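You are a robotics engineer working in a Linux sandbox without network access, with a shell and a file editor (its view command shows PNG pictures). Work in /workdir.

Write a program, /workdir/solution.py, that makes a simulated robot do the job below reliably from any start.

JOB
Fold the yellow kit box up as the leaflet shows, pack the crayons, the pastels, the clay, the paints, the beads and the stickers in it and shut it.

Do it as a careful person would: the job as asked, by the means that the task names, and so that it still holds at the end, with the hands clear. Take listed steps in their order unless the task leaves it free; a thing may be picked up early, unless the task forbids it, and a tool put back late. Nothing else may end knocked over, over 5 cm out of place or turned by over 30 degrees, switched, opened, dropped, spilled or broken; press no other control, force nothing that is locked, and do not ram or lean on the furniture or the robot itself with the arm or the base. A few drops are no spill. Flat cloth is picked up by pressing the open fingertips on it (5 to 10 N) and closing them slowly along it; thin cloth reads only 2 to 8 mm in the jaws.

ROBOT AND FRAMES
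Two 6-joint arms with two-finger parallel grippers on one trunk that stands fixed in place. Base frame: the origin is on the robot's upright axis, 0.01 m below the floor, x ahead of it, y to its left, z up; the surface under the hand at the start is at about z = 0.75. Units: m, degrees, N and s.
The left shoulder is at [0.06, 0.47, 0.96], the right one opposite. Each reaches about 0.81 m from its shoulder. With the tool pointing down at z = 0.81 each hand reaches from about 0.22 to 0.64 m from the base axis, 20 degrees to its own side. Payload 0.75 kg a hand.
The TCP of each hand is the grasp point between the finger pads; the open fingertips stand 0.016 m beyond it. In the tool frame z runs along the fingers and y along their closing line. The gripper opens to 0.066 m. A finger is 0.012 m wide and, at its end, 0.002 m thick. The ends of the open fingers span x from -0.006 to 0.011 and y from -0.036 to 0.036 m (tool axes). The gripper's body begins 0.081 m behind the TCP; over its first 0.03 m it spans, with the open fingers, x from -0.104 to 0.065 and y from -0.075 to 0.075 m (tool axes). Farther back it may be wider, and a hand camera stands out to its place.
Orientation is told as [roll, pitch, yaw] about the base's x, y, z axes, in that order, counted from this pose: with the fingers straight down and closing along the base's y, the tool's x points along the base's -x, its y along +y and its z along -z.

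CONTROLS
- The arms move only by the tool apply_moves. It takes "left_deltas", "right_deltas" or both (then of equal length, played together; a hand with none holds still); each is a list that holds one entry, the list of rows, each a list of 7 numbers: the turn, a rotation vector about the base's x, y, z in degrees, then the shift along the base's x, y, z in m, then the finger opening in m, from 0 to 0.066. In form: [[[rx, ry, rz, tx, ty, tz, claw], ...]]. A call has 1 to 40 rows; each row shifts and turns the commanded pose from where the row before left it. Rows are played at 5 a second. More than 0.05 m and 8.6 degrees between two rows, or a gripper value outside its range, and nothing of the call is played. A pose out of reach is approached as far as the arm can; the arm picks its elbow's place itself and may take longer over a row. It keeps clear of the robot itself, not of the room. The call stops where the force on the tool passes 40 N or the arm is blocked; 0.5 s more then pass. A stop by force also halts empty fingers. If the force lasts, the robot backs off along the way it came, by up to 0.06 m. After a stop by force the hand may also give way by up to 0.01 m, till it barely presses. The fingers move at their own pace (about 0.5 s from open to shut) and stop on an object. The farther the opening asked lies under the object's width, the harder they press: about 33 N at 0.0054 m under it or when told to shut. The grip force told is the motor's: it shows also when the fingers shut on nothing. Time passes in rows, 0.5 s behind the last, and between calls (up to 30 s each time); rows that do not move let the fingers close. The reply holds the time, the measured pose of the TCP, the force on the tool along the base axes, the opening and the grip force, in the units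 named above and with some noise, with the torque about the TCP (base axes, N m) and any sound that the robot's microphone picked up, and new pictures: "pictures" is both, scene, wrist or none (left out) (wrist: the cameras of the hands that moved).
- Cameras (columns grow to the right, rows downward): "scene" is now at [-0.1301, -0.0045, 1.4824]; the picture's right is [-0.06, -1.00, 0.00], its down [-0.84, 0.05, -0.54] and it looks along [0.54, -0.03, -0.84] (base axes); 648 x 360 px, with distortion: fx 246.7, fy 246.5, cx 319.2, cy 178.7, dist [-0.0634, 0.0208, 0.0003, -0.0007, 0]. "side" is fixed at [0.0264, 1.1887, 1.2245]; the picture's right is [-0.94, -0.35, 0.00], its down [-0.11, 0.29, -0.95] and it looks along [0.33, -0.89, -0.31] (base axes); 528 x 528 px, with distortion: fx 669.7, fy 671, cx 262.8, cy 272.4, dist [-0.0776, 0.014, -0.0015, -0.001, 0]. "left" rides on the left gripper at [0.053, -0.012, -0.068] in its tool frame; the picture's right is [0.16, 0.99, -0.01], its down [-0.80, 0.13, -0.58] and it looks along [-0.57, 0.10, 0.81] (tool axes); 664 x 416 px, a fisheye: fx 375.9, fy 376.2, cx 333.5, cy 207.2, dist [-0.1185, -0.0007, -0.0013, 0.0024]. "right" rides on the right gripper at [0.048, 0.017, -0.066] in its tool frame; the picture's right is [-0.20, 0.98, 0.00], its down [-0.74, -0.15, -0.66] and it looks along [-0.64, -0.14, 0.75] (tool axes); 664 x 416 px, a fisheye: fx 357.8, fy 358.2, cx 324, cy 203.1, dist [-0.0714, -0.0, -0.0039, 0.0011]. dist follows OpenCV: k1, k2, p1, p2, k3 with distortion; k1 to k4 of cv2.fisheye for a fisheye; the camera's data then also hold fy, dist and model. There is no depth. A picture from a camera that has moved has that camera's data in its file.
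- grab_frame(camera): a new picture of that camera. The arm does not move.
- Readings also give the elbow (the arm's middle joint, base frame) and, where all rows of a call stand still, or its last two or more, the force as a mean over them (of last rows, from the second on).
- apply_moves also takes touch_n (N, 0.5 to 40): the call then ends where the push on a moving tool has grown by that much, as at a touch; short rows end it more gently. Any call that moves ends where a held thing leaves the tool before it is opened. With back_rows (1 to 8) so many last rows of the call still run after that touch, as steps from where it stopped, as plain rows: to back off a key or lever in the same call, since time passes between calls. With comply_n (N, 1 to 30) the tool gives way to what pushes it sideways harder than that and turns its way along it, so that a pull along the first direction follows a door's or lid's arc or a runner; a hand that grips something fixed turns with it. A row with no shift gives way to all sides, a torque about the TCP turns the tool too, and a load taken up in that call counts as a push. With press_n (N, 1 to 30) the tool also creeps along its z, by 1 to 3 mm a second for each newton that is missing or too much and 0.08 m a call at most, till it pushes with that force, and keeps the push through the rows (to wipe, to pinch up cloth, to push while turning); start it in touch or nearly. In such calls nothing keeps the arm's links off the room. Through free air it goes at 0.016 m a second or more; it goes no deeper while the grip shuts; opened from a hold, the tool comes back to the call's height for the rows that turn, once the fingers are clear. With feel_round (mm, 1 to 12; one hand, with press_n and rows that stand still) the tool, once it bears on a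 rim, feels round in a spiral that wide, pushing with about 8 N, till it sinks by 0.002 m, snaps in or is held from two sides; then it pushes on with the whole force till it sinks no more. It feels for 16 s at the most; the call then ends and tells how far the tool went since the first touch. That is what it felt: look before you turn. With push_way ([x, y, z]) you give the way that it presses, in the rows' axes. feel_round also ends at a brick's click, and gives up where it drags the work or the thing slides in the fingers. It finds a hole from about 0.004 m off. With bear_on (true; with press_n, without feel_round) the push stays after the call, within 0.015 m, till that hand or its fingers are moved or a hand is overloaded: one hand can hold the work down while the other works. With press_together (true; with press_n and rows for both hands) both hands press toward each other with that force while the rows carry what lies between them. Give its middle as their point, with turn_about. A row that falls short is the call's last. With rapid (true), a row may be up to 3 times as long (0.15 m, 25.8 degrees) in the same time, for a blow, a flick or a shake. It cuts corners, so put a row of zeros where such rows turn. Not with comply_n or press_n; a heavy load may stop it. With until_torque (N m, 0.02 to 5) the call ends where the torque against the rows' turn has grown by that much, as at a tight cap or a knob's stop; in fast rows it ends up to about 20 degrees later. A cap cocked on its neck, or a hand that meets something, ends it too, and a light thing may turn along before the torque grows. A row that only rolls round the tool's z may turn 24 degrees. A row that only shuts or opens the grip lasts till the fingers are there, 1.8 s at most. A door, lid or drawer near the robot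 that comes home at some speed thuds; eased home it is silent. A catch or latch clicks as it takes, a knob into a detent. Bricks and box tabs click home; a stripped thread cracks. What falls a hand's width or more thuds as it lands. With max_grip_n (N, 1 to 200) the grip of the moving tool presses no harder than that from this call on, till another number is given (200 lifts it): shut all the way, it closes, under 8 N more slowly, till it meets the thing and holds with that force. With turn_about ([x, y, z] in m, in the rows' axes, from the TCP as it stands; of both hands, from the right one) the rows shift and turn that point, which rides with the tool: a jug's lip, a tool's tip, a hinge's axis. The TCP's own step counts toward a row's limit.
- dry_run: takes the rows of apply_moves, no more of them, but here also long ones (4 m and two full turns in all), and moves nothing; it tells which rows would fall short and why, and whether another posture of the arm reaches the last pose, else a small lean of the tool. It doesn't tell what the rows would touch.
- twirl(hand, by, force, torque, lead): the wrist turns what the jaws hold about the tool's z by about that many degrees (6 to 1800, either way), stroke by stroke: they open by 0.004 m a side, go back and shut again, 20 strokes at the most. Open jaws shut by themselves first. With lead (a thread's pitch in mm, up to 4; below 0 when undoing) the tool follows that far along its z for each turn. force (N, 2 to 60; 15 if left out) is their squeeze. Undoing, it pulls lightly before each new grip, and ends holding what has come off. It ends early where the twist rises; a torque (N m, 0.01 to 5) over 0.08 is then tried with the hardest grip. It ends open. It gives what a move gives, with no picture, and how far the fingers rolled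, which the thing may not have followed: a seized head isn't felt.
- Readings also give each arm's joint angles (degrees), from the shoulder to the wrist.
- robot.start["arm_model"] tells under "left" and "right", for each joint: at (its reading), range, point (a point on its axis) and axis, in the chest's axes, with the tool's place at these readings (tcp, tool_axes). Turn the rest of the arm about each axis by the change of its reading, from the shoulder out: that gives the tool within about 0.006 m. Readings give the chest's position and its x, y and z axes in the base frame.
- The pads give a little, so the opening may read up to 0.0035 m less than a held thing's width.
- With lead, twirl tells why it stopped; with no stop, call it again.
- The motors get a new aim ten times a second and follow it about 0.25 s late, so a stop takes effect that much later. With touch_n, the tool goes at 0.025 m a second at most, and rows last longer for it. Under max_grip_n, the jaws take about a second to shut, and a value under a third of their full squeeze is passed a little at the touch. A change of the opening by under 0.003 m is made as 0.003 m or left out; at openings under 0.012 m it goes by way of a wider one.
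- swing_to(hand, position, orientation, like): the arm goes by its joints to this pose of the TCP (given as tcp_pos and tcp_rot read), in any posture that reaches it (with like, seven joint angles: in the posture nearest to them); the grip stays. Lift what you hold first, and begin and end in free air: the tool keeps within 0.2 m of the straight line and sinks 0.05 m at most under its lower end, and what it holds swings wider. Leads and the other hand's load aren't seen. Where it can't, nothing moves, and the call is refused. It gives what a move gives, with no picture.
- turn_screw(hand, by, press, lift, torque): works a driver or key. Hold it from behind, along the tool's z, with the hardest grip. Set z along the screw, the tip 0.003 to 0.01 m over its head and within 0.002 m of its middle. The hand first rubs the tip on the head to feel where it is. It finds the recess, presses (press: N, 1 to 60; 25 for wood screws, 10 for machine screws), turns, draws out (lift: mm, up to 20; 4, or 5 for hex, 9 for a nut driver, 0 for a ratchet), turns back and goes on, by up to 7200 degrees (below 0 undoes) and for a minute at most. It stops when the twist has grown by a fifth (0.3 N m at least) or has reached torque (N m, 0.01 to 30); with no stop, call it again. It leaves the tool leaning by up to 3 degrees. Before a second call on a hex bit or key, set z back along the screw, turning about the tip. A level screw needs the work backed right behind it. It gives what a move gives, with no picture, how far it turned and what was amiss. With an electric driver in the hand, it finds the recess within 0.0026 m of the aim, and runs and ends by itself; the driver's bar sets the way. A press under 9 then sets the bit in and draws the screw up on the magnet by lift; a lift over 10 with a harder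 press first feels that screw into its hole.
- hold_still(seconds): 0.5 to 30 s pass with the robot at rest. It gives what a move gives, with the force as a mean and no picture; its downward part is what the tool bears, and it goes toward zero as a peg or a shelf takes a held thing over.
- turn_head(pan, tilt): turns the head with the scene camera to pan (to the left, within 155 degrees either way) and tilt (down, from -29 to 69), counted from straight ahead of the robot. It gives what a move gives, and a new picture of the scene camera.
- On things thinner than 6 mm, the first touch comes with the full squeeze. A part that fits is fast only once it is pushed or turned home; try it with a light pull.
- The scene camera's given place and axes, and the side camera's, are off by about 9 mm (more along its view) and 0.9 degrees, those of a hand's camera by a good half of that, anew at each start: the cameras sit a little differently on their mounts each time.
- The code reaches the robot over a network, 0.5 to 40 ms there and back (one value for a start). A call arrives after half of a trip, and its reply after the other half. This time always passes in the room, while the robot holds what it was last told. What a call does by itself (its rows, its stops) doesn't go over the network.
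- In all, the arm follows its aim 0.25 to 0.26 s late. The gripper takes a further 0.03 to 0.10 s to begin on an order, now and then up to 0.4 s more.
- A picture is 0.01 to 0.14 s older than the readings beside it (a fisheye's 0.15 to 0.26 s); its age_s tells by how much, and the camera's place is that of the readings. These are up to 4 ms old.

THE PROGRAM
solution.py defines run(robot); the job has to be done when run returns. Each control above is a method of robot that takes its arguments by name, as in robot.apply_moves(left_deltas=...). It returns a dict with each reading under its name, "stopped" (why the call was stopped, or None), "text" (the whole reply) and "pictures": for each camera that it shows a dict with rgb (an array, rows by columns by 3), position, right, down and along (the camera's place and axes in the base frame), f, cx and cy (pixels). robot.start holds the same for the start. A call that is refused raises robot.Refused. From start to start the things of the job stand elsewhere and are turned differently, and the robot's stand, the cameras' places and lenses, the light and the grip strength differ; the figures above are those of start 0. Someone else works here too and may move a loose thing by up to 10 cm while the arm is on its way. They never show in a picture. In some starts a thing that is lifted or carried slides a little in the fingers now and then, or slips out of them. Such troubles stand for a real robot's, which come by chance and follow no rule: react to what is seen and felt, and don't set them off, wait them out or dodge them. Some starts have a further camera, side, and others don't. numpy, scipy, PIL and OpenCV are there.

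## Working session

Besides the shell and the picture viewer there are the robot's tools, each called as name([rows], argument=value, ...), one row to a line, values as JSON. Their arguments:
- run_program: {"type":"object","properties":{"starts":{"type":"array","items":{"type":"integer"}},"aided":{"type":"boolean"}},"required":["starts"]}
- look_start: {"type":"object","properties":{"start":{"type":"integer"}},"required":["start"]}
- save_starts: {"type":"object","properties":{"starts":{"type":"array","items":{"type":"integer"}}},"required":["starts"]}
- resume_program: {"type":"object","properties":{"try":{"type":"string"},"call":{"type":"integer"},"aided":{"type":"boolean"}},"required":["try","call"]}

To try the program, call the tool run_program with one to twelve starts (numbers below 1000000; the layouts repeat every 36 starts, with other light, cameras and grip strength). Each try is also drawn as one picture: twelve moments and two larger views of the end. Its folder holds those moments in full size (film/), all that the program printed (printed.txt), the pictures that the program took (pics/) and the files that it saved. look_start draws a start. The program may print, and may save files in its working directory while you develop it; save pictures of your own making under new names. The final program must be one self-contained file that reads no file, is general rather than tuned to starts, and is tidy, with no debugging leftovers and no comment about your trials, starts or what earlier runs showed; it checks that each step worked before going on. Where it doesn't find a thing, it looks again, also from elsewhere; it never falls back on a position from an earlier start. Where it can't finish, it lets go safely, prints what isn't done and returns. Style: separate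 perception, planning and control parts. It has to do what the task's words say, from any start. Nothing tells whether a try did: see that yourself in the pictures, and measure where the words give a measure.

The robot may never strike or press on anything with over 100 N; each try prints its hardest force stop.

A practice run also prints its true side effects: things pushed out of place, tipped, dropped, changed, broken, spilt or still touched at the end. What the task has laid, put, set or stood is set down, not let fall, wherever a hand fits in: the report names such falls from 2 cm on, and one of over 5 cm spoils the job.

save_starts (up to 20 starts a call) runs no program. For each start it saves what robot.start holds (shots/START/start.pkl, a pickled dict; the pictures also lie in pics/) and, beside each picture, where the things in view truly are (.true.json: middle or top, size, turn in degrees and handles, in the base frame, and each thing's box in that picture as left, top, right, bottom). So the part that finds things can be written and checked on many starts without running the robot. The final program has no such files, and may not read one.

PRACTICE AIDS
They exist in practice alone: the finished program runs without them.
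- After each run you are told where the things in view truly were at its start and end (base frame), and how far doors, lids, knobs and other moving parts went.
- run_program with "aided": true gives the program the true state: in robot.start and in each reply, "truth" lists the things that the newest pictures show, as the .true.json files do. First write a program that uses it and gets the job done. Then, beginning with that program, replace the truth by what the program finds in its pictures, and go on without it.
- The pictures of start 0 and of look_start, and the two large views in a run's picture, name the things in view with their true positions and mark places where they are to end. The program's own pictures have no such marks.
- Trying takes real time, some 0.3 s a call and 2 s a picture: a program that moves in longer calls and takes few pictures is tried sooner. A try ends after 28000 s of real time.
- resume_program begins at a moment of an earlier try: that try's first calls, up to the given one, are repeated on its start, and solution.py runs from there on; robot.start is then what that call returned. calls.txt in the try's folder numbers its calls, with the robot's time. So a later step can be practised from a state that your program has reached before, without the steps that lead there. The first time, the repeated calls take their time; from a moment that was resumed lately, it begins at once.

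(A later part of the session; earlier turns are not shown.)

```bash
cd /workdir && cat src/57_steps.py src/70_job.py
```

```text
# ======================================================================================
# Planning: the steps, and where the box has to stand for them
# ======================================================================================
LEANS = (-40, -30, -20, -10, 0, 10, 20, 30, 40)
HOLD_SPOTS = {"floor": (-0.06, -0.02, 0.02, 0.06), "middle": (0, 0.02, 0.04), "front": (-0.04, -0.01), "back": (0.06, 0.17),
              "lid": (0.17, 0.2, 0.26)}
# Two rows with room for the fingers between the packs, and for the lid's wings and flap around them.
SLOTS = {"crayons": (-0.047, -0.029), "clay": (0.009, -0.04), "paints": (0.056, -0.04),
         "beads": (-0.054, 0.053), "stickers": (-0.003, 0.054), "pastels": (0.052, 0.041)}
BESIDE_PACKS = ["floor", "back wall", "lid", "left side", "right side"]
MIDDLE = np.array([0.38, 0.03])  # where both hands reach the box well
EASY = 3.0  # a cost at which moving the box is not worth while
# `spots` are where the other hand may hold the box. `outcome` holds the angles that a step leaves behind;
# it has worked if the first of them have come up to those in `least`.
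Step = namedtuple("Step", "hands make choices touched spots outcome least")


def family(name):
    """A panel, its parent and all that hangs on it."""
    members = [name]
    for child in HINGES:
        if PANELS[child].parent in members:
            members.append(child)
    return members + [PANELS[name].parent]


def side_step(side):
    name = side + " side"
    choices = dict(along=(-0.07, -0.04, -0.01, 0.01, 0.04, 0.07), lean=LEANS, flip=FLIPS, last_tilt=(0, 20))
    return Step(HANDS, partial(flap_folding, name=name, bend=148 * DEG, press=7), choices, family(name), ["floor"],
                {name: 86, side + " front ear": -10, side + " back ear": -12}, 74)


def ear_step(name, bend):
    hand, spots = ("left", ["back"]) if "front" in name else ("right", ["front", "wall"])
    choices = dict(lean=(0, 10, 20, 30), bearing=range(-80, 81, 20), flip=FLIPS)
    touched = family(name) + ["floor", "front wall", "wall top", "inner wall", "back wall", "lid"]
    return Step([hand], partial(ear_folding, name=name, bend=bend * DEG), choices, touched, spots, {name: 0.58 * bend}, 55)


def lid_part_step(name, bend, press, least):
    along = (-0.05, -0.025, 0, 0.025, 0.05) if name == "lid flap" else (-0.025, 0, 0.025, 0.05)
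    choices = dict(along=along, lean=LEANS, flip=FLIPS, last_tilt=(-20, 0, 20))
    return Step(["right"], partial(flap_folding, name=name, bend=bend * DEG, press=press), choices, family("lid"), ["lid"],
                {name: 0.6 * bend}, least)


RAISE_FRONT = Step(["left"], front_raising, dict(along=(-0.025, 0, 0.025), lean=LEANS, flip=FLIPS),
                   family("front wall"), ["middle"], {"front wall": 37, "wall top": 54, "inner wall": 3}, (22, 40))
LOCK_FRONT = Step(["left"], front_locking, dict(lean=LEANS, flip=FLIPS),
                  family("front wall") + ["left front ear", "right front ear"], ["floor"],
                  {"front wall": 90, "wall top": 80, "inner wall": 100, "left side": 89, "right side": 89,
                   "left front ear": 90, "right front ear": 90}, 80)
LIFT_LID = Step(["right"], lid_lifting,
                dict(name=("left lid wing", "right lid wing"), along=(0, 0.025), pitch=(5, 15, 25, 35), flip=FLIPS),
                ["lid", "left lid wing", "right lid wing"], ["wall"], {"back wall": 16}, 10)
SWING_LID = Step(["right"], lid_swinging, dict(along=(-0.02, 0, 0.02), lean=LEANS, flip=FLIPS, tilt=(38, 45)),
                 NAMES, ["wall"], {"lid": 93, "back wall": 88}, 0)
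TUCK_FLAP = Step(["left"], flap_tucking, dict(lean=LEANS, flip=FLIPS), NAMES, ["behind"], {}, 0)
PRESS_LID = Step(HANDS, lid_pressing, dict(lean=(10, 25, 40), bearing=(-30, 0, 30), spin=(0, 180)), NAMES, [None], SWING_LID.outcome, 0)
FOLDING = [[side_step(side) for side in HANDS],
           [ear_step(side + " front ear", 135) for side in HANDS],
           [RAISE_FRONT],
           [LOCK_FRONT],
           [ear_step(side + " back ear", 150) for side in HANDS],
           [lid_part_step(side + " lid wing", 162, 3, 89) for side in HANDS] + [lid_part_step("lid flap", 88, 0, 40)]]


def holds(world, hand, spot):
    if spot is None:
        return Options(world, hand, staying, dict(q=[PARKED[hand]]))
    if spot == "behind":
        return Options(world, hand, backing, dict(lean=(30, 40, 50), spin=FLIPS), NAMES)
    if spot == "wall":
        return Options(world, hand, wall_holding, dict(along=(0.03, 0.04, 0.05), lean=(30, 38, 46), flip=FLIPS),
                       family("front wall") + ["right front ear"])
    flat = [name for name, frame in panel_frames(world.angles).items() if frame[2, 2] > 0.99]
    choices = dict(x=(-0.04, 0.0, 0.04), y=HOLD_SPOTS[spot], lean=(15, 28, 38), bearing=(-50, -25, 0, 25, 50), spin=(0, 180))
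    return Options(world, hand, holding, choices, flat)


def first_eye(world, plan):
    return plan.stroke["approach"][0].tip @ inverse(TIP) @ world.mounts[plan.hand]


def plan_survey(world, cameras, changes, busy):
    """Lookouts for the hands from which their cameras tell most about the box. `busy` holds the joints of a hand that stays."""
    rivals, choices = rival_states(world, changes), []
    for hand, places in (("left", (-0.19, -0.1, -0.01)), ("right", (0.11, 0.22, 0.33))):
        lookouts = Options(world, hand, surveying, dict(x=(-0.04, 0.04, 0.12), y=places, lean=(22, 34),
                                                        bearing=range(-60, 61, 30), spin=(0, 180)), margin=0.02)
        stay = Options(world, hand, staying, dict(q=[busy.get(hand, PARKED[hand])]), NAMES, -1).plans()
        choices.append([(plan, np.zeros(len(rivals) - 1)) for plan in stay]
                       + [(plan, telling_pixels(cameras[hand], first_eye(world, plan), world, rivals))
                          for plan in (() if hand in busy else lookouts.plans())])

    def cost(pair):
        (first, some), (second, more) = pair
        return first.cost + second.cost - np.log(5 + some + more).sum() - np.log((50 + some.sum()) * (50 + more.sum()))

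    for (first, _), (second, _) in sorted(itertools.product(*choices), key=cost):
        if sphere_gap(first.spheres, second.spheres) > 0.025:
            return [plan for plan in (first, second) if plan.make.func is surveying]
    return []


def plan_views(world, point):
    """Easy ways for either hand to look steeply down at a point, each from another direction."""
    def direction(plan):
        return unit(first_eye(world, plan)[:3, 3] - point)

    choices = dict(target=[transform(inverse(world.box), point)], distance=(0.2, 0.25), lean=(10, 25, 40, 55),
                   bearing=(-60, -30, 0, 30, 60), spin=(0, 180))
    plans = [plan._replace(cost=plan.cost + 10 * (1 - direction(plan)[2]))
             for hand in HANDS for plan in Options(world, hand, viewing, choices, margin=0.015).plans()]
    while plans:
        best = cheapest(plans)
        yield best
        plans = [plan for plan in plans if direction(plan) @ direction(best) < np.cos(18 * DEG)]


def slots(world, name):
    """A pack in its place in the box, either way round."""
    size = world.things.get(name, PACKS[name]).size
    return [Solid(world.box @ level_pose(*SLOTS[name], CARD + size[2] / 2, turn), size) for turn in (-np.pi / 2, np.pi / 2)]


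def nearer_hand(place):
    return HANDS[int(place[1, 3] < 0)]


def packing_step(world, name):
    def make(world, hand, way, lean):
        return handling(world, hand, slots(world, name)[way], lean, 0, 1)

    hands = [nearer_hand(world.things[name].pose)] if name in world.things else HANDS
    return Step(hands, make, dict(way=(0, 1), lean=(-24, -12, 0, 12, 24)), BESIDE_PACKS, [None], {}, 0)


def is_packed(world, name, pack, neatly):
    """Whether a pack lies in the box clear of the lid's wings and flap and, if `neatly`, also of the other packs' places."""
    inside = np.all(np.abs(transform(inverse(world.box), corners(pack)) - (0, 0.004, 0)) < (0.087, 0.086, WALL))
    return inside and (not neatly or cdist(corners(pack), corners(slots(world, name)[0]._replace(size=pack.size))).min(1).max() < 0.012)


def nearer_spots(world, name):
    """A pack at free places on the table where it is easier to take, its length toward the nearer shoulder."""
    pack, room = world.things[name], Room(world)
    others = [each != name for each in room.names]
    shoulder = world.kinematics[nearer_hand(pack.pose)].shoulder
    for bearing, distance in itertools.product(np.arange(-40, 41, 10) * DEG, (0.33, 0.39, 0.45, 0.51)):
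        spot = level_pose(*shoulder[:2] + distance * polar(bearing), world.table + pack.size[2] / 2, bearing)
        gaps = solid_gaps(np.array([[[*spot[:3, 3], np.hypot(*pack.size[:2]) / 2]]]), room.frames({}), room.halves)
        if gaps[0, others].min() > 0.012 and within(world.table_outline, spot[:3, 3], 0.07):
            yield pack._replace(pose=spot)


def plan_transfer(world, name, goals, tilts=(0,)):
    """The easiest way to take a pack and, with the same grasp, to set it down at one of the goals."""
    grasps, teams = dict(lean=(-36, -24, -12, 0, 12, 24, 36), tilt=tilts, flip=FLIPS), [NO_TEAM]
    touched = [name, *BESIDE_PACKS]
    for hand in HANDS:
        for take in Options(world, hand, handling, dict(pack=[world.things[name]], **grasps), touched).plans()[:8]:
            grasp = {key: [take.make.keywords[key]] for key in grasps}
            teams += [Team(take.cost + put.cost + (grasp["tilt"][0] / 20) ** 2, None, take, put)
                      for put in Options(world, hand, handling, dict(pack=goals, **grasp), touched).plans()]
    return cheapest(teams)


def pairings(world, steps):
    """The options of the working and of the holding hand for each of some steps of one kind."""
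    holders = {hand: [holds(world, other(hand), spot) for spot in steps[0].spots] for hand in steps[0].hands}
    workers = [(step, Options(world, hand, step.make, step.choices, step.touched)) for step in steps for hand in step.hands]
    return [(step, working, holding) for step, working in workers for holding in holders[working.hand]]


def placements(world):
    """Motions that slide the box to another place on the table without touching the leaflet or the robot, and their costs."""
    room, box = Room(world), world.box
    names, frames, halves = (each[len(PANELS):] for each in (room.names, room.frames({}), room.halves))
    packs = np.array([name in PACKS for name in names])
    rim = transform(inverse(box), world.edge_points()[::6])
    for dx, dy, turn in itertools.product(np.linspace(-0.125, 0.125, 11), np.linspace(-0.2, 0.2, 11), np.linspace(-40, 40, 9)):
        goal = pose(box[:3, 3] + (dx, dy, 0), rotation(Z * turn * DEG) @ box[:3, :3])
        if goal[0, 0] < -0.7 and within(world.table_outline, transform(goal, PANELS["floor"].outline), -0.01).all():
            sweep = np.array([transform(blend(box, goal, share), rim) for share in np.linspace(0, 1, 7)])
            gaps = solid_gaps(np.pad(sweep, ((0, 0), (0, 0), (0, 1))), frames, halves).min(2)
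            if np.all(gaps[:, ~packs] > np.minimum(gaps[0, ~packs] - MM, 0.012)):
                travel = np.linalg.norm(sweep[-1] - sweep[0], axis=1).max()
                straying = np.diff(np.linalg.norm([box[:2, 3] - MIDDLE, goal[:2, 3] - MIDDLE], axis=1))[0]
                crowding = np.diff(shortfall(gaps[[0, -1]][:, packs], 0.035, 0).sum(1))[0]
                yield travel * (4 + 25 * np.mean(gaps[1:, packs] < 0.005, 0).sum()) + 3 * straying + crowding, goal @ inverse(box)


def lid_turn(world):
    """Degrees by which the lid has come round; 180 when it is shut."""
    return (world.angles["back wall"] + world.angles["lid"]) / DEG


def plan_drag(world, motion):
    standing = [name for name in ("left side", "right side") if world.angles[name] > 65 * DEG]
    if not standing or lid_turn(world) > 125:
        return None
    choices = dict(name=standing, along=(-0.05, 0, 0.05), lean=(-35, -18, 0, 18, 35), flip=FLIPS)
    plans = [plan for hand in HANDS for plan in Options(world, hand, partial(dragging, motion=motion), choices, NAMES + list(PACKS)).plans()]
    return cheapest(plans)


def better_placement(world, groups, least):
    """The drag to a place of the box at which groups of pairings cost less than `least`, the drag included, or None."""
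    def reach_cost(motion):
        return sum(min(sum(options.reach(motion)[1].min(initial=np.inf) for options in pair) for _, *pair in pairs) for pairs in groups)

    best = None
    places = sorted(((cost + reach_cost(motion), cost, motion) for cost, motion in placements(world)), key=lambda entry: entry[0])
    for tried, (bound, cost, motion) in enumerate(places):
        if bound + 0.02 * tried >= least:
            break
        cost += sum(best_team(world, pairs, motion).cost for pairs in groups)
        drag = cost < least and plan_drag(world, motion)
        if drag and cost + 0.3 * drag.cost < least:
            best, least = drag, cost + 0.3 * drag.cost
    return best


def plan_room(world, name):
    """The drag that takes the box away from a pack that lies too close to it, or None."""
    def room(motion):
        return min(cdist(transform(motion, rim), corners(world.things[name])).min(), 0.06)

    rim = world.edge_points()[::3]
    places = sorted(((cost - 40 * room(motion), motion) for cost, motion in placements(world)
                     if room(motion) > room(UNMOVED) + 0.01), key=lambda entry: entry[0])
    return next(filter(None, (plan_drag(world, motion) for _, motion in places[:40])), None)


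# ======================================================================================
# The job
# ======================================================================================
SETTING_TIME = 6  # seconds for which a crease is held so that it keeps its share of the bend
OVERSHOOT = 11 * MM  # a pushing finger that gets this far beyond its aim has lost the card
PACK_GRIP = 10  # newtons


class Job:
    def __init__(self, arms):
        self.arms, self.world, self.watcher = arms, arms.world, Watcher(arms)

    def slide_box(self, *groups):
        """Slides the box if that eases a step of each group; tells whether it has."""
        choices = [pairings(self.world, steps) for steps in groups]
        costs = [best_team(self.world, pairs).cost for pairs in choices]
        return self.slide(max(costs) > EASY and better_placement(self.world, choices, sum(costs) - 0.5))

    def slide(self, drag):
        if drag:
            self.attempt(self.drag, drag)
            self.watcher.survey()
        return bool(drag)

    def attempt(self, action, *plans):
        """Tells whether an action ran to its end; if not, the hands back off."""
        try:
            action(*plans)
        except Failure as failure:
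            R.say('FAILED', str(failure)[:80])
            self.arms.back_off()
            return False
        return True

    def play(self, phase, *plans, **options):
        paths = {plan.hand: plan.stroke[phase] for plan in plans if phase in plan.stroke}
        if paths:
            self.arms.move(paths, **options)

    def begin(self, *plans):
        self.arms.swing({**PARKING, **self.arms.first_stations(*plans)})
        self.play("approach", *plans, rest=1)
        self.arms.settle(plans[0].hand)

    def drag(self, plan):
        self.begin(plan)
        self.play("grip", plan, max_grip_n=25, rest=4)
        self.play("drag", plan, rest=1)
        self.world.move_box(plan.make.keywords["motion"])
        self.play("release", plan, max_grip_n=200)
        self.play("leave", plan)

    def hold_down(self, worker, holder):
        """The holding hand presses the box down and leans against the push that is to come."""
        pushes = [point.load * [1, 1, 0, 0, 0, 0] for phase in worker.stroke.values() for point in phase]
        hold = holder.stroke["hold"][0]
        self.arms.land({plan.hand: plan.stroke["land"][0] for plan in (worker, holder) if "land" in plan.stroke})
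        self.play("grip", holder, rest=3)
        self.arms.move({holder.hand: [hold, hold._replace(load=hold.load - 0.5 * max(pushes, key=np.linalg.norm))]})

    def wedge(self, worker, inward):
        """Slides the outer finger up to a flap's edge; it hops higher if it sticks to the table."""
        arms, hand = self.arms, worker.hand
        arms.land({hand: worker.stroke["land"][0]})
        for height in (0, MM, 2 * MM):
            arms.move({hand: [shifted(point, height * Z) for point in worker.stroke["hop"]]})
            R.say('hop %.1f z %.1f' % (arms.miss(hand) @ inward / MM, arms.miss(hand)[2] / MM))
            if arms.miss(hand) @ inward > -3 * MM:
                break
        self.play("wedge", worker)
        R.say('wedge %.1f z %.1f' % (arms.miss(hand) @ inward / MM, arms.miss(hand)[2] / MM))

    def pry(self, worker):
        """Works the outer finger under a flat flap's edge."""
        arms, hand, jog = self.arms, worker.hand, worker.stroke["jog"][0]
        inward, table = unit(jog.load[:3] * [1, 1, 0]), arms.lower_finger(hand)[2]
        wanted = jog.tip[2, 3] - worker.stroke["land"][0].tip[2, 3]
        for _ in range(3):
            self.wedge(worker, inward)
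            if arms.miss(hand) @ inward < OVERSHOOT:
                break
            arms.offsets[hand] = arms.offsets[hand] - 3 * MM * inward
            self.play("retreat", worker)
        else:
            raise Failure("the finger slides over the card")
        for _ in range(4):
            arms.move({hand: [jog]}, rest=1)
            rise = arms.lower_finger(hand)[2] - table
            if rise > 0.65 * wanted:
                break
            jog = shifted(jog, (wanted - rise) * Z)
        R.say('rise %.1f in %.1f' % (rise / MM, arms.miss(hand) @ inward / MM))
        if arms.miss(hand) @ inward < OVERSHOOT:
            arms.offsets[hand] = arms.offsets[hand] + np.clip(arms.miss(hand) @ inward, -5 * MM, 5 * MM) * inward
        self.play("back", worker)
        self.wedge(worker, inward)
        if "loosen" in worker.stroke:
            self.play("loosen", worker)
            self.play("retreat", worker)
            self.wedge(worker, inward)

    def fold(self, worker, holder):
        self.begin(worker, holder)
        self.hold_down(worker, holder)
        if "wedge" in worker.stroke:
            self.pry(worker)
        self.play("lift", worker)
        if "nip" in worker.stroke:
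            self.play("nip", worker)
            self.arms.wait(SETTING_TIME)
        self.play("grip", worker, rest=3)
        self.play("fold", worker)
        if worker.make.func is ear_folding:
            self.arms.settle(worker.hand)
        self.arms.wait(SETTING_TIME)
        self.play("unload", worker)
        self.play("leave", worker)
        self.play("leave", holder)

    def lock_front(self, worker, holder):
        self.begin(worker, holder)
        self.hold_down(worker, holder)
        self.play("stand", worker, max_grip_n=30)
        self.play("roll", worker)
        if self.arms.miss(worker.hand)[2] > 10 * MM:
            raise Failure("the inner wall does not roll over")
        clicks = self.arms.clicks
        for _ in range(5):
            for phase, rest in (("close", 2), ("squeeze", 7), ("rock", 3)):
                self.play(phase, worker, max_grip_n=30, rest=rest)
            if self.arms.servos[worker.hand].width < 0.013:
                for phase, grip in (("regrip", 10), ("drag", 10), ("home", 20)):
                    self.play(phase, worker, max_grip_n=grip, rest=6)
            self.play("reopen", worker, max_grip_n=200)
            if self.arms.clicks > clicks:
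                break
        else:
            raise Failure("the tabs do not click home")
        self.play("leave", worker)
        self.play("leave", holder)

    def shut_lid(self, swing, holder):
        """The right hand swings the lid over and hands it to the left one, which tucks the flap in."""
        self.begin(swing, holder)
        self.hold_down(swing, holder)
        self.play("fold", swing, rest=2)
        self.play("straddle", swing, rest=3)
        self.play("leave", holder)
        self.play("lower", swing)
        self.watcher.survey({"back wall": 89, "lid": 66}, self.world.angles, busy=swing.hand)
        if lid_turn(self.world) < 130:
            raise Failure("the lid has slipped from the fingers")
        _, _, tuck, backer = best_team(self.world, pairings(self.world, [TUCK_FLAP]))
        if not tuck:
            raise Failure("the flap is out of reach")
        for plan, before in ((tuck, ()), (backer, (swing,))):
            self.play("leave", *before)
            self.arms.swing(self.arms.first_stations(plan))
            self.play("approach", plan)
            self.play("meet", plan)
        self.play("hold", tuck, backer)
        self.play("unload", tuck, backer, rest=1)
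        self.world.expect({"lid flap": 87 * DEG})
        self.play("open", tuck)
        self.press_home(tuck)
        self.play("leave", backer)

    def press_lid(self, plan, idle):
        self.begin(plan, idle)
        self.press_home(plan)

    def press_home(self, plan):
        """Presses ever harder till the lid is down."""
        pressing = plan.stroke["press"][0]
        for factor in (1, 3, 6):
            self.arms.move({plan.hand: [pressing._replace(load=factor * pressing.load)]}, rest=1)
            R.say('pressed %.1f' % (self.arms.miss(plan.hand)[2] / MM))
            if self.arms.miss(plan.hand)[2] < 0:
                break
        self.arms.wait(SETTING_TIME)
        self.play("leave", plan)

    def perform(self, *groups):
        """Does the easiest step of the first group and looks at the result; returns the step if it has worked."""
        for _ in range(3):
            if not self.slide_box(*groups):
                break
        _, step, worker, holder = best_team(self.world, pairings(self.world, groups[0]))
        if not step:
            raise Failure("there is no room for the hands")
        action = {front_locking: self.lock_front, lid_swinging: self.shut_lid, lid_pressing: self.press_lid}.get(step.make, self.fold)
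        before = self.world.angles
        finished = self.attempt(action, worker, holder)
        self.watcher.survey(step.outcome, before)
        return step if finished and self.has_worked(step) else None

    def work_off(self, steps):
        """Does steps till the pictures show that each has worked."""
        for _ in range(len(steps) + 3):
            done = self.perform(steps)
            steps = [step for step in steps if step is not done]
            if not steps:
                return
        if not all(map(self.has_worked, steps)):
            raise Failure(f"the {next(iter(steps[0].outcome))} does not stay folded")

    def has_worked(self, step):
        return all(self.world.angles[name] >= least * DEG for name, least in zip(step.outcome, np.atleast_1d(step.least)))

    def is_holding(self, plan):
        return abs(self.arms.servos[plan.hand].width - plan.make.keywords["pack"].size[1]) < 0.009

    def set_down(self, plan):
        arms, hand = self.arms, plan.hand
        arms.swing({hand: arms.station(hand, plan.stroke["lift"][-1])}, carrying=True)
        self.play("lower", plan, rest=1, carrying=True)
        arms.settle(hand)
        self.play("sink", plan, carrying=True)
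        arms.land({hand: plan.stroke["set"][0]})
        self.play("release", plan, max_grip_n=200, rest=3)
        self.play("leave", plan)

    def transfer(self, take, put):
        self.begin(take)
        self.play("reach", take, rest=1)
        self.play("grip", take, max_grip_n=PACK_GRIP, rest=7)
        if not self.is_holding(take):
            raise Failure("the fingers have missed the pack")
        self.play("lift", take, carrying=True)
        try:
            self.set_down(put)
        except Slip:
            raise
        except Failure:
            if self.arms.servos[put.hand].target.width == 0 and self.is_holding(take):
                self.play("lift", put, carrying=True)
                self.set_down(take)
            raise

    def plan_packing(self, name):
        """The way to bring a pack into the box or else nearer to it. Where there is none, the box makes room."""
        world = self.world
        team = plan_transfer(world, name, slots(world, name))
        if team is NO_TEAM and not self.slide_box([packing_step(world, name)]):
            team = plan_transfer(world, name, list(nearer_spots(world, name)), tilts=(-24, -12, 0, 12, 24))
            if team is NO_TEAM:
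                self.slide(plan_room(world, name))
        return team

    def pack(self, name, pack):
        """Lays a pack, last seen as `pack`, in its place. One that has fallen into the box is laid down anew."""
        world, watcher, laid = self.world, self.watcher, True
        for tries in range(9):
            if pack and laid and is_packed(world, name, pack, neatly=tries < 4):
                watcher.packed.add(name)
                world.things.pop(name, None)
                return
            watcher.packed.discard(name)
            take = None
            if pack:
                world.things[name] = pack
                _, _, take, put = self.plan_packing(name)
            laid = not take or self.attempt(self.transfer, take, put)
            pack = watcher.recheck(name, put.make.keywords["pack"]) if take and laid else watcher.search(name)
        raise Failure(f"the {name} cannot be brought into the box")

    def fold_box(self, groups=FOLDING):
        for steps in groups:
            self.work_off(steps)
            if steps[0] is LOCK_FRONT:
                self.world.locked = list(LOCK_FRONT.outcome)
                self.world.expect({name: angle * DEG for name, angle in LOCK_FRONT.outcome.items()})

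    def pack_box(self):
        """The packs on that side go first toward which the box stands. Then all are checked once more."""
        world = self.world
        self.slide_box(*([packing_step(world, name)] for name in PACKS))
        for name in sorted(PACKS, key=lambda name: packing_step(world, name).hands != [nearer_hand(world.box)]):
            self.pack(name, self.watcher.search(name))
        self.watcher.survey()
        for name in PACKS:
            self.pack(name, self.watcher.recheck(name, slots(world, name)[0]))

    def shut_box(self):
        for _ in range(7):
            turn = lid_turn(self.world)
            if turn > 175:
                return
            steps = [PRESS_LID] if turn > 160 else [SWING_LID, TUCK_FLAP] if turn > 8 else [LIFT_LID, SWING_LID, TUCK_FLAP]
            self.perform(*([step] for step in steps))
        raise Failure("the lid does not stay shut")


def run(robot):
    arms = Arms(robot, World({hand: Kinematics(hand) for hand in HANDS}))
    job = Job(arms)
    parts = {"finding the box": job.watcher.calibrate, "folding it": job.fold_box, "packing it": job.pack_box, "shutting it": job.shut_box}
    try:
        for name, part in list(parts.items()):
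            part()
            del parts[name]
    except (Failure, robot.Refused) as failure:
        print(f"Not done: {', '.join(parts)} ({failure}).")
        arms.back_off()
    job.attempt(arms.swing, PARKING)
```

```bash
cd /workdir && cat src/55_strokes.py
```

```text
# ======================================================================================
# Planning: the strokes. Angles that are chosen among are in degrees.
# ======================================================================================
CREASE_TORQUE = (0, 14, 28, 70), (0.1, 1.2, 1.3, 0.75)  # degrees of bend, N m for each metre of crease
HOLD_FORCE = -17 * Z
EAR_FORCE, FLAP_FORCE = 0.7, 3.0
HOVER, LANDING, CARRYING, GRIP_DEPTH = 0.075, 0.003, 0.08, 0.011
AJAR = 0.004
FLIPS = (1, -1)


def tool_axes(pointing, closing):
    along = unit(pointing)
    across = unit(closing - along * (along @ closing))
    return np.stack([cross(across, along), across, along], 1)


def leaning(world, hand, point, lean, bearing, spin=0):
    """Tool axes in the box's frame, leaning toward the hand's shoulder or `bearing` degrees off that way."""
    home = transform(inverse(world.box), world.kinematics[hand].shoulder) - point
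    toward = rotation(Z * bearing * DEG) @ unit(home * [1, 1, 0])
    axes = tool_axes(-Z * np.cos(lean * DEG) - toward * np.sin(lean * DEG), cross(toward, Z))
    return axes @ rotation(Z * spin * DEG)


def tip_lift(axes):
    """How far the middle of a leaning fingertip is above its lowest corner."""
    return 0.0049 * abs(axes[2, 0])


def waypoint(world, point, axes, width, pace=MEDIUM, force=np.zeros(3), lever=0.0, angles=None, heading=None):
    """A waypoint from a pose and a force in the box's frame; the force acts `lever` along the closing line."""
    box = world.box
    tip, force = box @ pose(point, axes), box[:3, :3] @ force
    return Waypoint(tip, width, pace, np.r_[force, cross(lever * tip[:3, 1], force)], angles, heading)


def viewing(world, hand, target, distance, lean, bearing, spin):
    """The hand's camera looks past the fingers at a point."""
    axes = leaning(world, hand, target, lean, bearing, spin)
    eye = pose(axes=axes) @ inverse(TIP) @ world.mounts[hand]
    return {"approach": [waypoint(world, target - transform(eye, distance * unit((0, -0.15, 1))), axes, OPEN, FAST)]}


def surveying(world, hand, x, y, lean, bearing, spin):
    """The hand's camera looks down on the box, past the shut fingers."""
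    axes = leaning(world, hand, (x, y, 0), lean, bearing, spin)
    eye = pose(axes=axes) @ inverse(TIP) @ world.mounts[hand]
    return eye[2, 2] < -0.95 and {"approach": [waypoint(world, (x, y, 0.3) - eye[:3, 3], axes, AJAR, FAST)]}


def holding(world, hand, x, y, lean, bearing, spin):
    """Both fingertips press the flat card onto the table."""
    axes = leaning(world, hand, (x, y, 0), lean, bearing, spin)
    pressing = waypoint(world, (x, y, CARD + tip_lift(axes)), axes, OPEN, SLOW, HOLD_FORCE)
    return {"approach": [raised(pressing, HOVER), raised(pressing, 0.008)],
            "land": [pressing._replace(load=0.4 * pressing.load)],
            "hold": [pressing],
            "leave": [raised(pressing, 0), raised(pressing, HOVER)]}


class Crease:
    """Places the open hand across a level crease. Points are (outward, up) from the crease."""

    def __init__(self, world, name, along, lean, flip):
        panel = PANELS[name]
        self.world, self.axis, self.outward, self.flip = world, panel.axis, cross(Z, panel.axis), flip
        self.origin = panel.pivot + along * np.abs(panel.axis)
        self.upright = tool_axes(-Z * np.cos(lean * DEG) - np.abs(panel.axis) * np.sin(lean * DEG), flip * self.outward)

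    def vector(self, pair):
        return pair[0] * self.outward + pair[1] * Z

    def edge(self, name):
        """How far outward a flat panel ends."""
        outline = PANELS[name].outline - self.origin
        corners = np.c_[outline @ self.axis, outline @ self.outward]
        return max(a[1] + (b[1] - a[1]) * a[0] / (a[0] - b[0])
                   for a, b in zip(corners, np.roll(corners, -1, 0)) if a[0] * b[0] <= 0 and a[0] != b[0])

    def place(self, finger, point, tilt, width=OPEN, bearer=0, **more):
        """The tip of the outer (+1) or inner (-1) finger at a point, the hand tilted outward."""
        axes = rotation(-self.axis * tilt * DEG) @ self.upright
        middle = self.origin + self.vector(point) - finger * self.flip * axes[:, 1] * width / 2
        return waypoint(self.world, middle + tip_lift(axes) * Z, axes, width, lever=bearer * self.flip * width / 2, **more)

    def push(self, edge, direction, tilt, force=0.0, squeeze=0.0, gap=0.0, overlap=0.011, **more):
        """The outer finger behind a panel that ends at `edge` and runs at the angle `direction`.

        `force` acts across the panel and `squeeze` along it.
        """
        face, normal = max(direction, (84.5 - tilt) * DEG), polar(direction + np.pi / 2)
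        point = edge - CARD / 2 * normal - overlap * polar(face) - gap * polar(face + np.pi / 2)
        point[1] = max(point[1], -MM)
        return self.place(1, point, tilt, bearer=1, force=self.vector(force * normal - squeeze * polar(direction)), **more)

    def prying(self, length, tilt, jog, lift):
        """The outer finger slides along the table to a cut edge and jogs it up, to get farther under it each time."""
        def at(gap, height, down, push, **more):
            return self.place(1, (length + gap, height - MM), tilt, bearer=1, pace=SLOW, force=self.vector((-push, -down)), **more)

        heading = self.world.box[:3, :3] @ self.vector((-0.4, 1))
        return {"approach": [raised(at(0.007, 0, 0, 0), height) for height in (HOVER, 0.008)],
                "land": [at(0.007, 0, 5, 0)],
                "hop": [at(0.007, 0.001, 0, 0), at(0.0035, 0.001, 0, 0)],
                "wedge": [at(0.0035, 0, 0, 0), at(0.0035, 0, 4, 0), at(0.002, 0, 4, 3)]
                + [at(0, 0, down, 6, heading=heading) for down in np.linspace(4, 1, 9)],
                "jog": [at(0, jog, -0.5, 6, heading=heading)],
                "back": [at(0, jog, 0, 1.5), at(0.007, jog, 0, 0), at(0.007, jog, 0, 0), at(0.007, 0.001, 0, 0)],
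                "retreat": [at(0.009, lift, 0, 0), at(0.009, lift, 0, 0), at(0.009, 0.002, 0, 0)]}


def crease_length(name):
    return np.ptp(PANELS[name].outline @ PANELS[name].axis)


def steps(start, end, size):
    return np.linspace(start, end, max(2, int(np.ceil(abs(end - start) / size)) + 1))


def flap_folding(world, hand, name, bend, press, along, lean, flip, last_tilt, first_tilt=11):
    """Pries a flap off the table if it is flat, and folds it over to the angle `bend`."""
    crease = Crease(world, name, along, lean, flip)
    length, start = crease.edge(name), max(world.angles[name], 0)

    def at(angle, loaded=False, press=0.0, gap=0.0):
        turned = (angle - start) / DEG
        force = loaded * np.interp(turned, *CREASE_TORQUE) * crease_length(name) / length
        squeeze = loaded * np.interp(angle / DEG, (28, 68), (6, 0))
        overlap = min(length * np.sin(start) + np.interp(turned, (30, 70), (0.0015, 0.011)), 0.011)
        return crease.push(length * polar(angle), angle, np.interp(angle / DEG, (40, 120), (first_tilt, last_tilt)),
                           force + press, squeeze, gap, overlap, pace=SLOW if turned < 40 else MEDIUM, angles={name: angle})

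    lift, rest = [at(start + angle * DEG, True) for angle in (0, 7, 14, 21, 28, 35)], 0.55 * bend
    if start < 15 * DEG:
        stroke = {**crease.prying(length, first_tilt, 3.5 * MM, 0.024), "loosen": lift, "lift": lift}
    else:
        stroke = {"approach": [raised(at(start, gap=0.008), 0.05), at(start, gap=0.008)], "lift": lift}
    stroke["fold"] = [at(angle, True) for angle in steps(start + 44 * DEG, bend, 11 * DEG)] + [at(bend, True, press)]
    stroke["unload"] = [at(angle) for angle in steps(bend, rest, 20 * DEG)] + [at(rest, gap=0.006)]
    stroke["leave"] = [raised(stroke["unload"][-1], 0.04)]
    return stroke


def shifted(start, shift):
    return start._replace(tip=pose(shift) @ start.tip)


def raised(start, height):
    return shifted(start, height * Z)._replace(pace=FAST, load=NO_LOAD)


def ear_folding(world, hand, name, bend, lean, bearing, flip):
    """One finger sweeps an ear inward to the angle `bend`.

    It pushes low, so as not to tip the side wall, and far from the crease, so that the angle comes out right.
    """
    panel, width = PANELS[name], 0.04
    aim = np.sign(panel.pivot) * (0.108, EAR_CREASE + 0.046, 0)
    pointing = leaning(world, hand, panel.pivot, lean, bearing)[:, 2]
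    sound = []

    def at(angle, push=0.0, gap=0.0):
        frame, facing = (panel_frames({**world.angles, name: each})[name] for each in (angle, np.clip(angle, 0, 80 * DEG)))
        axes = tool_axes(pointing, -flip * facing[:3, 2])
        finger = aim + (FINGER_EDGES * [1, flip, 1]) @ axes.T @ frame[:3, :3]
        _, along, depths = finger[within(panel.outline, finger)].T
        sound.append(np.cos(angle) * (depths.max() - depths[:4].max()) < 3 * MM
                     and np.all(depths[np.abs(along) < EAR_CREASE + 0.02] < depths.max() - 2 * MM))
        point = transform(frame, aim - (depths.max() + gap) * Z) - flip * axes[:, 1] * width / 2
        return waypoint(world, point, axes, width, force=push * frame[:3, 2], angles={name: angle})

    start, rest = world.angles[name], 0.55 * bend
    stroke = {"approach": [raised(at(start, gap=0.016), 0.06), at(start, gap=0.012)],
              "fold": [at(angle, EAR_FORCE) for angle in steps(start, bend, 15 * DEG)],
              "unload": [at(angle) for angle in steps(bend, rest, 20 * DEG)] + [at(rest, gap=0.008)],
              "leave": [raised(at(rest, gap=0.008), 0.06)]}
    return all(sound) and stroke


def dragging(world, hand, motion, name, along, lean, flip):
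    """Takes a standing side wall between the fingers and slides the box by `motion`."""
    angle = world.angles[name]
    around = Crease(world, name, along, lean, flip).place(0, 0.03 * polar(angle), 90 - angle / DEG, 0.045)
    shares = (blend(world.box, motion @ world.box, share) @ inverse(world.box) for share in np.linspace(0, 1, 6))
    way = [around._replace(tip=pose(MM * Z) @ share @ around.tip, width=0) for share in shares]
    return {"approach": [raised(around, 0.05), around], "grip": way[:1], "drag": way[1:],
            "release": [way[-1]._replace(width=0.03)], "leave": [raised(way[-1]._replace(width=0.03), 0.05)]}


def front_chain(wall, curl):
    """With the front wall at one angle and the two creases above it sharing another: angles, edge, direction."""
    top = min(curl, np.pi / 2)
    edge = WALL * polar(wall) + 0.007 * polar(wall + top) + 0.0465 * polar(wall + curl)
    return {"front wall": wall, "wall top": top, "inner wall": curl - top}, edge, wall + curl


def front_raising(world, hand, along, lean, flip, first_tilt=12):
    """Pries up the end of the front flaps, nips the crease at the front wall's top and pulls that wall up by the inner one.

    That crease has to be the first of the two up there to give, or the tabs will not reach their slots.
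    """
    crease = Crease(world, "front wall", along, lean, flip)
    first_wall, first_curl = world.angles["front wall"] / DEG, (world.angles["wall top"] + world.angles["inner wall"]) / DEG

    def lifting(wall, curl, force=0.0, gap=0.0):
        angles, edge, direction = front_chain(wall * DEG, curl * DEG)
        squeeze = np.interp(wall + curl, (18, 50), (4.5, 0)) if force else 0
        return crease.push(edge, direction, first_tilt, force, squeeze, gap,
                           np.interp(wall + curl + 3 * (first_wall + first_curl), (30, 90), (0.003, 0.02)),
                           pace=SLOW if force else MEDIUM, width=np.interp(wall + curl, (45, 70), (OPEN, 0.034)), angles=angles)

    def nipping(wall, direction, share=1.0):
        angles, edge, _ = front_chain(wall * DEG, (direction - wall) * DEG)
        point = 0.032 * polar(wall * DEG) + CARD / 2 * polar((wall + 90) * DEG)
        force = 9 * polar((wall - 90) * DEG) + 3.5 * polar((direction + 90) * DEG)
        return crease.place(-1, point, 82 - direction, (edge - point) @ polar((direction - 87.6) * DEG) + CARD / 2,
                            pace=SLOW if share else MEDIUM, force=crease.vector(share * force), angles=angles)

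    def pulling(wall, direction, force=0.0, width=0.0):
        return crease.place(0, WALL * polar(wall * DEG) + 0.015 * polar(direction * DEG), 90 - direction, width, pace=SLOW if force else MEDIUM,
                            force=crease.vector(force * polar(direction * DEG)), angles=front_chain(wall * DEG, (direction - wall) * DEG)[0])

    if first_wall + first_curl < 10:
        stroke = crease.prying(crease.edge("inner wall"), first_tilt, 0.01, 0.036)
    else:
        near = lifting(first_wall, first_curl, gap=0.015) if first_curl < 42 else pulling(first_wall, first_wall + first_curl, width=0.036)
        stroke = {"approach": [raised(near, 0.055), near]}
    if first_curl < 42:
        states = ((0, 0, 0.2), (3, 3, 0.5), (7, 7, 1.1), (12, 11, 2), (18, 13, 2.3), (30, 12, 2), (42, 10, 2), (54, 8, 1.7), (65, 8, 1.5))
        top = max(65 - first_curl, first_wall)
        stroke["lift"] = [lifting(min(first_wall + wall, top), first_curl + curl, force) for wall, curl, force in states]
        stroke["nip"] = [nipping(top - 3, top + first_curl + 5, 0),
                         *(nipping(*state) for state in np.linspace((top - 12, top + first_curl + 12), (6, 105), 5))]
    gripped = (4, 100) if "nip" in stroke else (first_wall, first_wall + first_curl)
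    stroke["grip"] = [pulling(*gripped)]
    stroke["fold"] = [pulling(*state, 4) for state in np.linspace(gripped, (58, 113), 6)[1:]]
    stroke["unload"] = [pulling(48, 103), pulling(36, 92)] + [pulling(36, 92, width=0.036)] * 3
    stroke["leave"] = [raised(stroke["unload"][-1], 0.055)]
    return stroke


def front_locking(world, hand, lean, flip):
    """The outer finger stands the front wall up and the inner one rolls the inner wall down over the ears.

    Its tabs scrape on the floor, so the hand rocks while it squeezes; that lifts them over to their slots.
    """
    crease, height = Crease(world, "front wall", 0, lean, flip), 0.04

    def standing(wall, force=0.0, gap=0.0):
        normal = polar(wall + np.pi / 2)
        return crease.place(1, 0.042 * polar(wall) - CARD / 2 * normal + (gap, 0), np.interp(wall / DEG, (50, 90), (50, 67)),
                            force=crease.vector(force * normal), angles=front_chain(wall, 58 * DEG)[0])

    def rolling(curl):
        angles, edge, direction = front_chain(np.pi / 2, curl * DEG)
        point = edge - 0.013 * polar(direction) - CARD / 2 * polar(direction + np.pi / 2)
        across, up = CARD / 2 - point[0], max(point[1] - height, 0)
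        return crease.place(-1, point, np.arctan2(up, across) / DEG, np.hypot(across, up), pace=SLOW, angles=angles,
                            force=crease.vector((np.interp(curl, (90, 130), (-2, 0)), np.interp(curl, (40, 100), (0, -3)))))

    def astride(outward, up, width, down=0, tilt=0, pace=MEDIUM):
        return crease.place(0, (outward, up), tilt, width, pace=pace, force=-down * Z, angles=front_chain(np.pi / 2, np.pi)[0])

    start, middle = world.angles["front wall"], -0.0035
    return {"approach": [raised(standing(start, gap=0.018), 0.03), standing(start, gap=0.018)],
            "stand": [standing(wall, 2) for wall in steps(start, np.pi / 2, 12 * DEG)],
            "roll": [rolling(curl) for curl in (36, 36, 52, 66, 80, 96, 112, 128)],
            "close": [rolling(145), astride(-0.0125, 0.007, 0.028, 4, pace=SLOW)],
            "squeeze": [astride(-0.008, 0.007, 0)],
            "rock": [astride(-0.005, 0.008, 0, tilt=15, pace=SLOW)] * 5 + [astride(middle, 0.008, 0)],
            "regrip": [astride(middle, 0.008, 0.014)] * 3 + [astride(middle, 0.017, width) for width in (0.014, 0.014, 0)],
            "drag": [astride(middle, 0.014, 0, 7), astride(middle, 0.012, 0, 14)],
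            "home": [astride(middle, 0.009, 0, 18)],
            "reopen": [astride(middle, 0.01, 0), astride(middle, 0.01, 0.024), astride(middle, 0.014, 0.024)],
            "leave": [astride(middle, 0.018, 0.04), raised(astride(middle, 0.018, 0.04), 0.06)]}


def handling(world, hand, pack, lean, tilt, flip):
    """The fingers take a pack across its width, or set it down and let go of it."""
    _, width, height = pack.size
    axes = pack.pose[:3, :3] @ rotation(X * tilt * DEG) @ rotation(Y * lean * DEG) @ tool_axes(-Z, flip * Y)
    wide, loose = min(width + 0.018, OPEN), min(width + 0.007, OPEN)
    rise = max(height - GRIP_DEPTH, 0.004 + wide / 2 * abs(axes[2, 1])) - height / 2 + tip_lift(axes)
    around = Waypoint(pose(pack.pose[:3, 3] + rise * Z, axes), wide)
    gripping, released = around._replace(width=0), around._replace(width=loose)
    return {"approach": [raised(around, CARRYING), raised(around, 0.022)], "reach": [around], "grip": [gripping],
            "lift": [shifted(gripping, 0.02 * Z), raised(gripping, CARRYING)],
            "lower": [shifted(gripping, 0.026 * Z)], "sink": [shifted(gripping, 0.009 * Z)],
            "set": [gripping._replace(pace=SLOW, load=np.r_[-3 * Z, 0, 0, 0])],
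            "release": [gripping, released], "leave": [shifted(released, 0.02 * Z), raised(released, CARRYING)]}


def staying(world, hand, q):
    return {"approach": [Waypoint(world.tip(hand, q), OPEN)]}


def wall_holding(world, hand, along, lean, flip):
    """Grips the locked front wall from aside and bears down on it; gets away from under the raised lid."""
    crease, lid_up = Crease(world, "front wall", along, lean, flip), {"back wall": np.pi / 2, "lid": 22 * DEG, "lid flap": 80 * DEG}
    around, above, away = (crease.place(0, point, tilt, 0.036, angles=lid_up)
                           for point, tilt in (((-0.0035, 0.03), 0), ((-0.0035, 0.064), 16), ((0.08, 0.08), 16)))
    gripping = around._replace(width=0)
    return {"approach": [raised(above, 0.02), around], "grip": [gripping],
            "hold": [gripping._replace(load=np.r_[-10 * Z, 0, 0, 0])],
            "leave": [gripping, around, above, away]}


def lid_lifting(world, hand, name, along, pitch, flip):
    """Takes a wing and swings lid and back wall up together, far enough for a finger to get behind them."""
    wing, start = world.angles[name], world.angles["back wall"]
    flat = Crease(world, name, along, pitch, flip).place(0, 0.024 * polar(wing), 90 - wing / DEG, 0.036)

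    def at(angle, width, force=0.0):
        frame = world.box @ panel_frames({**world.angles, "back wall": angle})["lid"]
        return Waypoint(frame @ inverse(world.box) @ flat.tip, width, MEDIUM, np.r_[force * frame[:3, 2], 0, 0, 0], {"back wall": angle})

    bend = 55 * DEG
    rest = 0.56 * bend
    return {"approach": [raised(at(start, 0.036), 0.05), at(start, 0.036)], "grip": [at(start, 0)],
            "fold": [at(angle, 0, 1.3) for angle in steps(start, bend, 10 * DEG)[1:]],
            "unload": [at(angle, 0) for angle in steps(bend, rest, 10 * DEG)],
            "leave": [at(rest, 0.036)] * 3 + [raised(at(rest, 0.036), 0.06)]}


def lid_chain(wall, turn):
    """With the back wall and the lid at these angles to the table: the creases' angles and the lid's far edge."""
    return {"back wall": wall * DEG, "lid": (turn - wall) * DEG}, WALL * polar(wall * DEG) + LID * polar(turn * DEG)


def lid_swinging(world, hand, along, lean, flip, tilt):
    """One finger gets behind the raised lid and swings it up with the back wall. Then the other one
    comes down on the flap, so that the push goes straight down and the box needs no holding."""
    crease = Crease(world, "back wall", along, lean, flip)
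    first_wall, flap = max(world.angles["back wall"] / DEG, 12), world.angles["lid flap"]
    start = first_wall + world.angles["lid"] / DEG

    def at(turn, force=0.0, gap=0.0, short=0.0, width=OPEN):
        angles, ridge = lid_chain(min(first_wall + max((turn - start) / 2, turn - start - 10), 89), turn)
        return crease.push(ridge, turn * DEG, np.interp(turn, (60, 116, 134, 155), (50, tilt, tilt - 18, 42)),
                           force, np.interp(turn, (98, 116, 125, 155), (0, 2.5, 2, 0.5)), gap,
                           np.interp(turn, (30, 70, 100, 134, 155), (0.023, 0.033, 0.02, 0.02, 0.085)) - short, width=width, angles=angles)

    outside, astride = at(start, gap=0.02, short=0.043), 0.02 * np.sin(flap) / np.sin(flap + (tilt - 64) * DEG)
    return {"approach": [raised(outside, 0.02), outside, at(start, gap=0.02)],
            "fold": [at(turn, 1.3) for turn in steps(start, 116, 9)],
            "straddle": [at(116, 1.3, width=astride)],
            "lower": [at(turn, 1.3, width=width) for turn, width in ((125, astride), (134, astride), (145, 0.02), (155, 0.012))],
            "leave": [raised(at(155, width=0.012), 0.03)]}


def flap_tucking(world, hand, lean, flip):
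    """The outer finger lowers the lid while the inner one holds the flap back till it is behind the front wall.

    The flap then springs against that wall, which keeps the box shut.
    """
    crease = Crease(world, "back wall", 0, lean, flip)

    def at(turn, flap, reach, push=0.0, press=0.6, width=None, tilt=None, pace=SLOW):
        angles, ridge = lid_chain(89, turn)
        on_lid = ridge - 0.022 * polar(turn * DEG) + CARD / 2 * polar((turn - 90) * DEG)
        span = on_lid - ridge - reach * polar((turn + flap) * DEG)
        return crease.place(1, on_lid, tilt or -np.arctan2(*span[::-1]) / DEG, width or np.linalg.norm(span), pace=pace,
                            force=crease.vector((push, -press)), angles={**angles, "lid flap": flap * DEG})

    first, aloft = at(155, 55, 0.034), dict(width=0.05, tilt=14)
    return {"approach": [raised(first, 0.04), raised(first, 0.012)], "meet": [at(158, 60, 0.032)],
            "hold": [at(158, 102, 0.028, FLAP_FORCE), at(164, 102, 0.028, FLAP_FORCE), at(171, 98, 0.02, FLAP_FORCE)],
            "unload": [at(171, 98, 0.02, FLAP_FORCE / 2)] + [at(171, 98, 0.02)] * 2,
            "open": [at(171, 95, 0, width=0.05, tilt=-20, pace=MEDIUM), at(173, 95, 0, pace=MEDIUM, **aloft)],
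            "press": [at(180, 90, 0, press=2, **aloft)],
            "leave": [at(180, 90, 0, press=0, **aloft), raised(at(180, 90, 0, **aloft), 0.07)]}


def lid_pressing(world, hand, lean, bearing, spin):
    """The fingertips press the lid down once its flap is tucked in."""
    point = np.array([0, -0.05, WALL + CARD])
    pressing = waypoint(world, point, leaning(world, hand, point, lean, bearing, spin), 0.02, SLOW, -2 * Z)
    return {"approach": [raised(pressing, 0.08), raised(pressing, 0.055)], "press": [pressing],
            "leave": [raised(pressing, 0), raised(pressing, 0.07)]}


def backing(world, hand, lean, spin):
    """Both fingertips stand behind the back wall and take the push on the flap."""
    axes = tool_axes(-Z * np.cos(lean * DEG) - Y * np.sin(lean * DEG), spin * X)

    def at(gap, push=0.0):
        return waypoint(world, (0, HALF_DEPTH + 0.005 + gap, 0.03), axes, OPEN, SLOW, -push * Y, angles=lid_chain(89, 158)[0])

    return {"approach": [raised(at(0.025), 0.04), at(0.022)], "meet": [at(0)], "hold": [at(0, FLAP_FORCE)] * 3,
            "unload": [at(0, FLAP_FORCE / 3), at(0), at(0.002)], "leave": [at(0.02), raised(at(0.02), 0.06)]}
```

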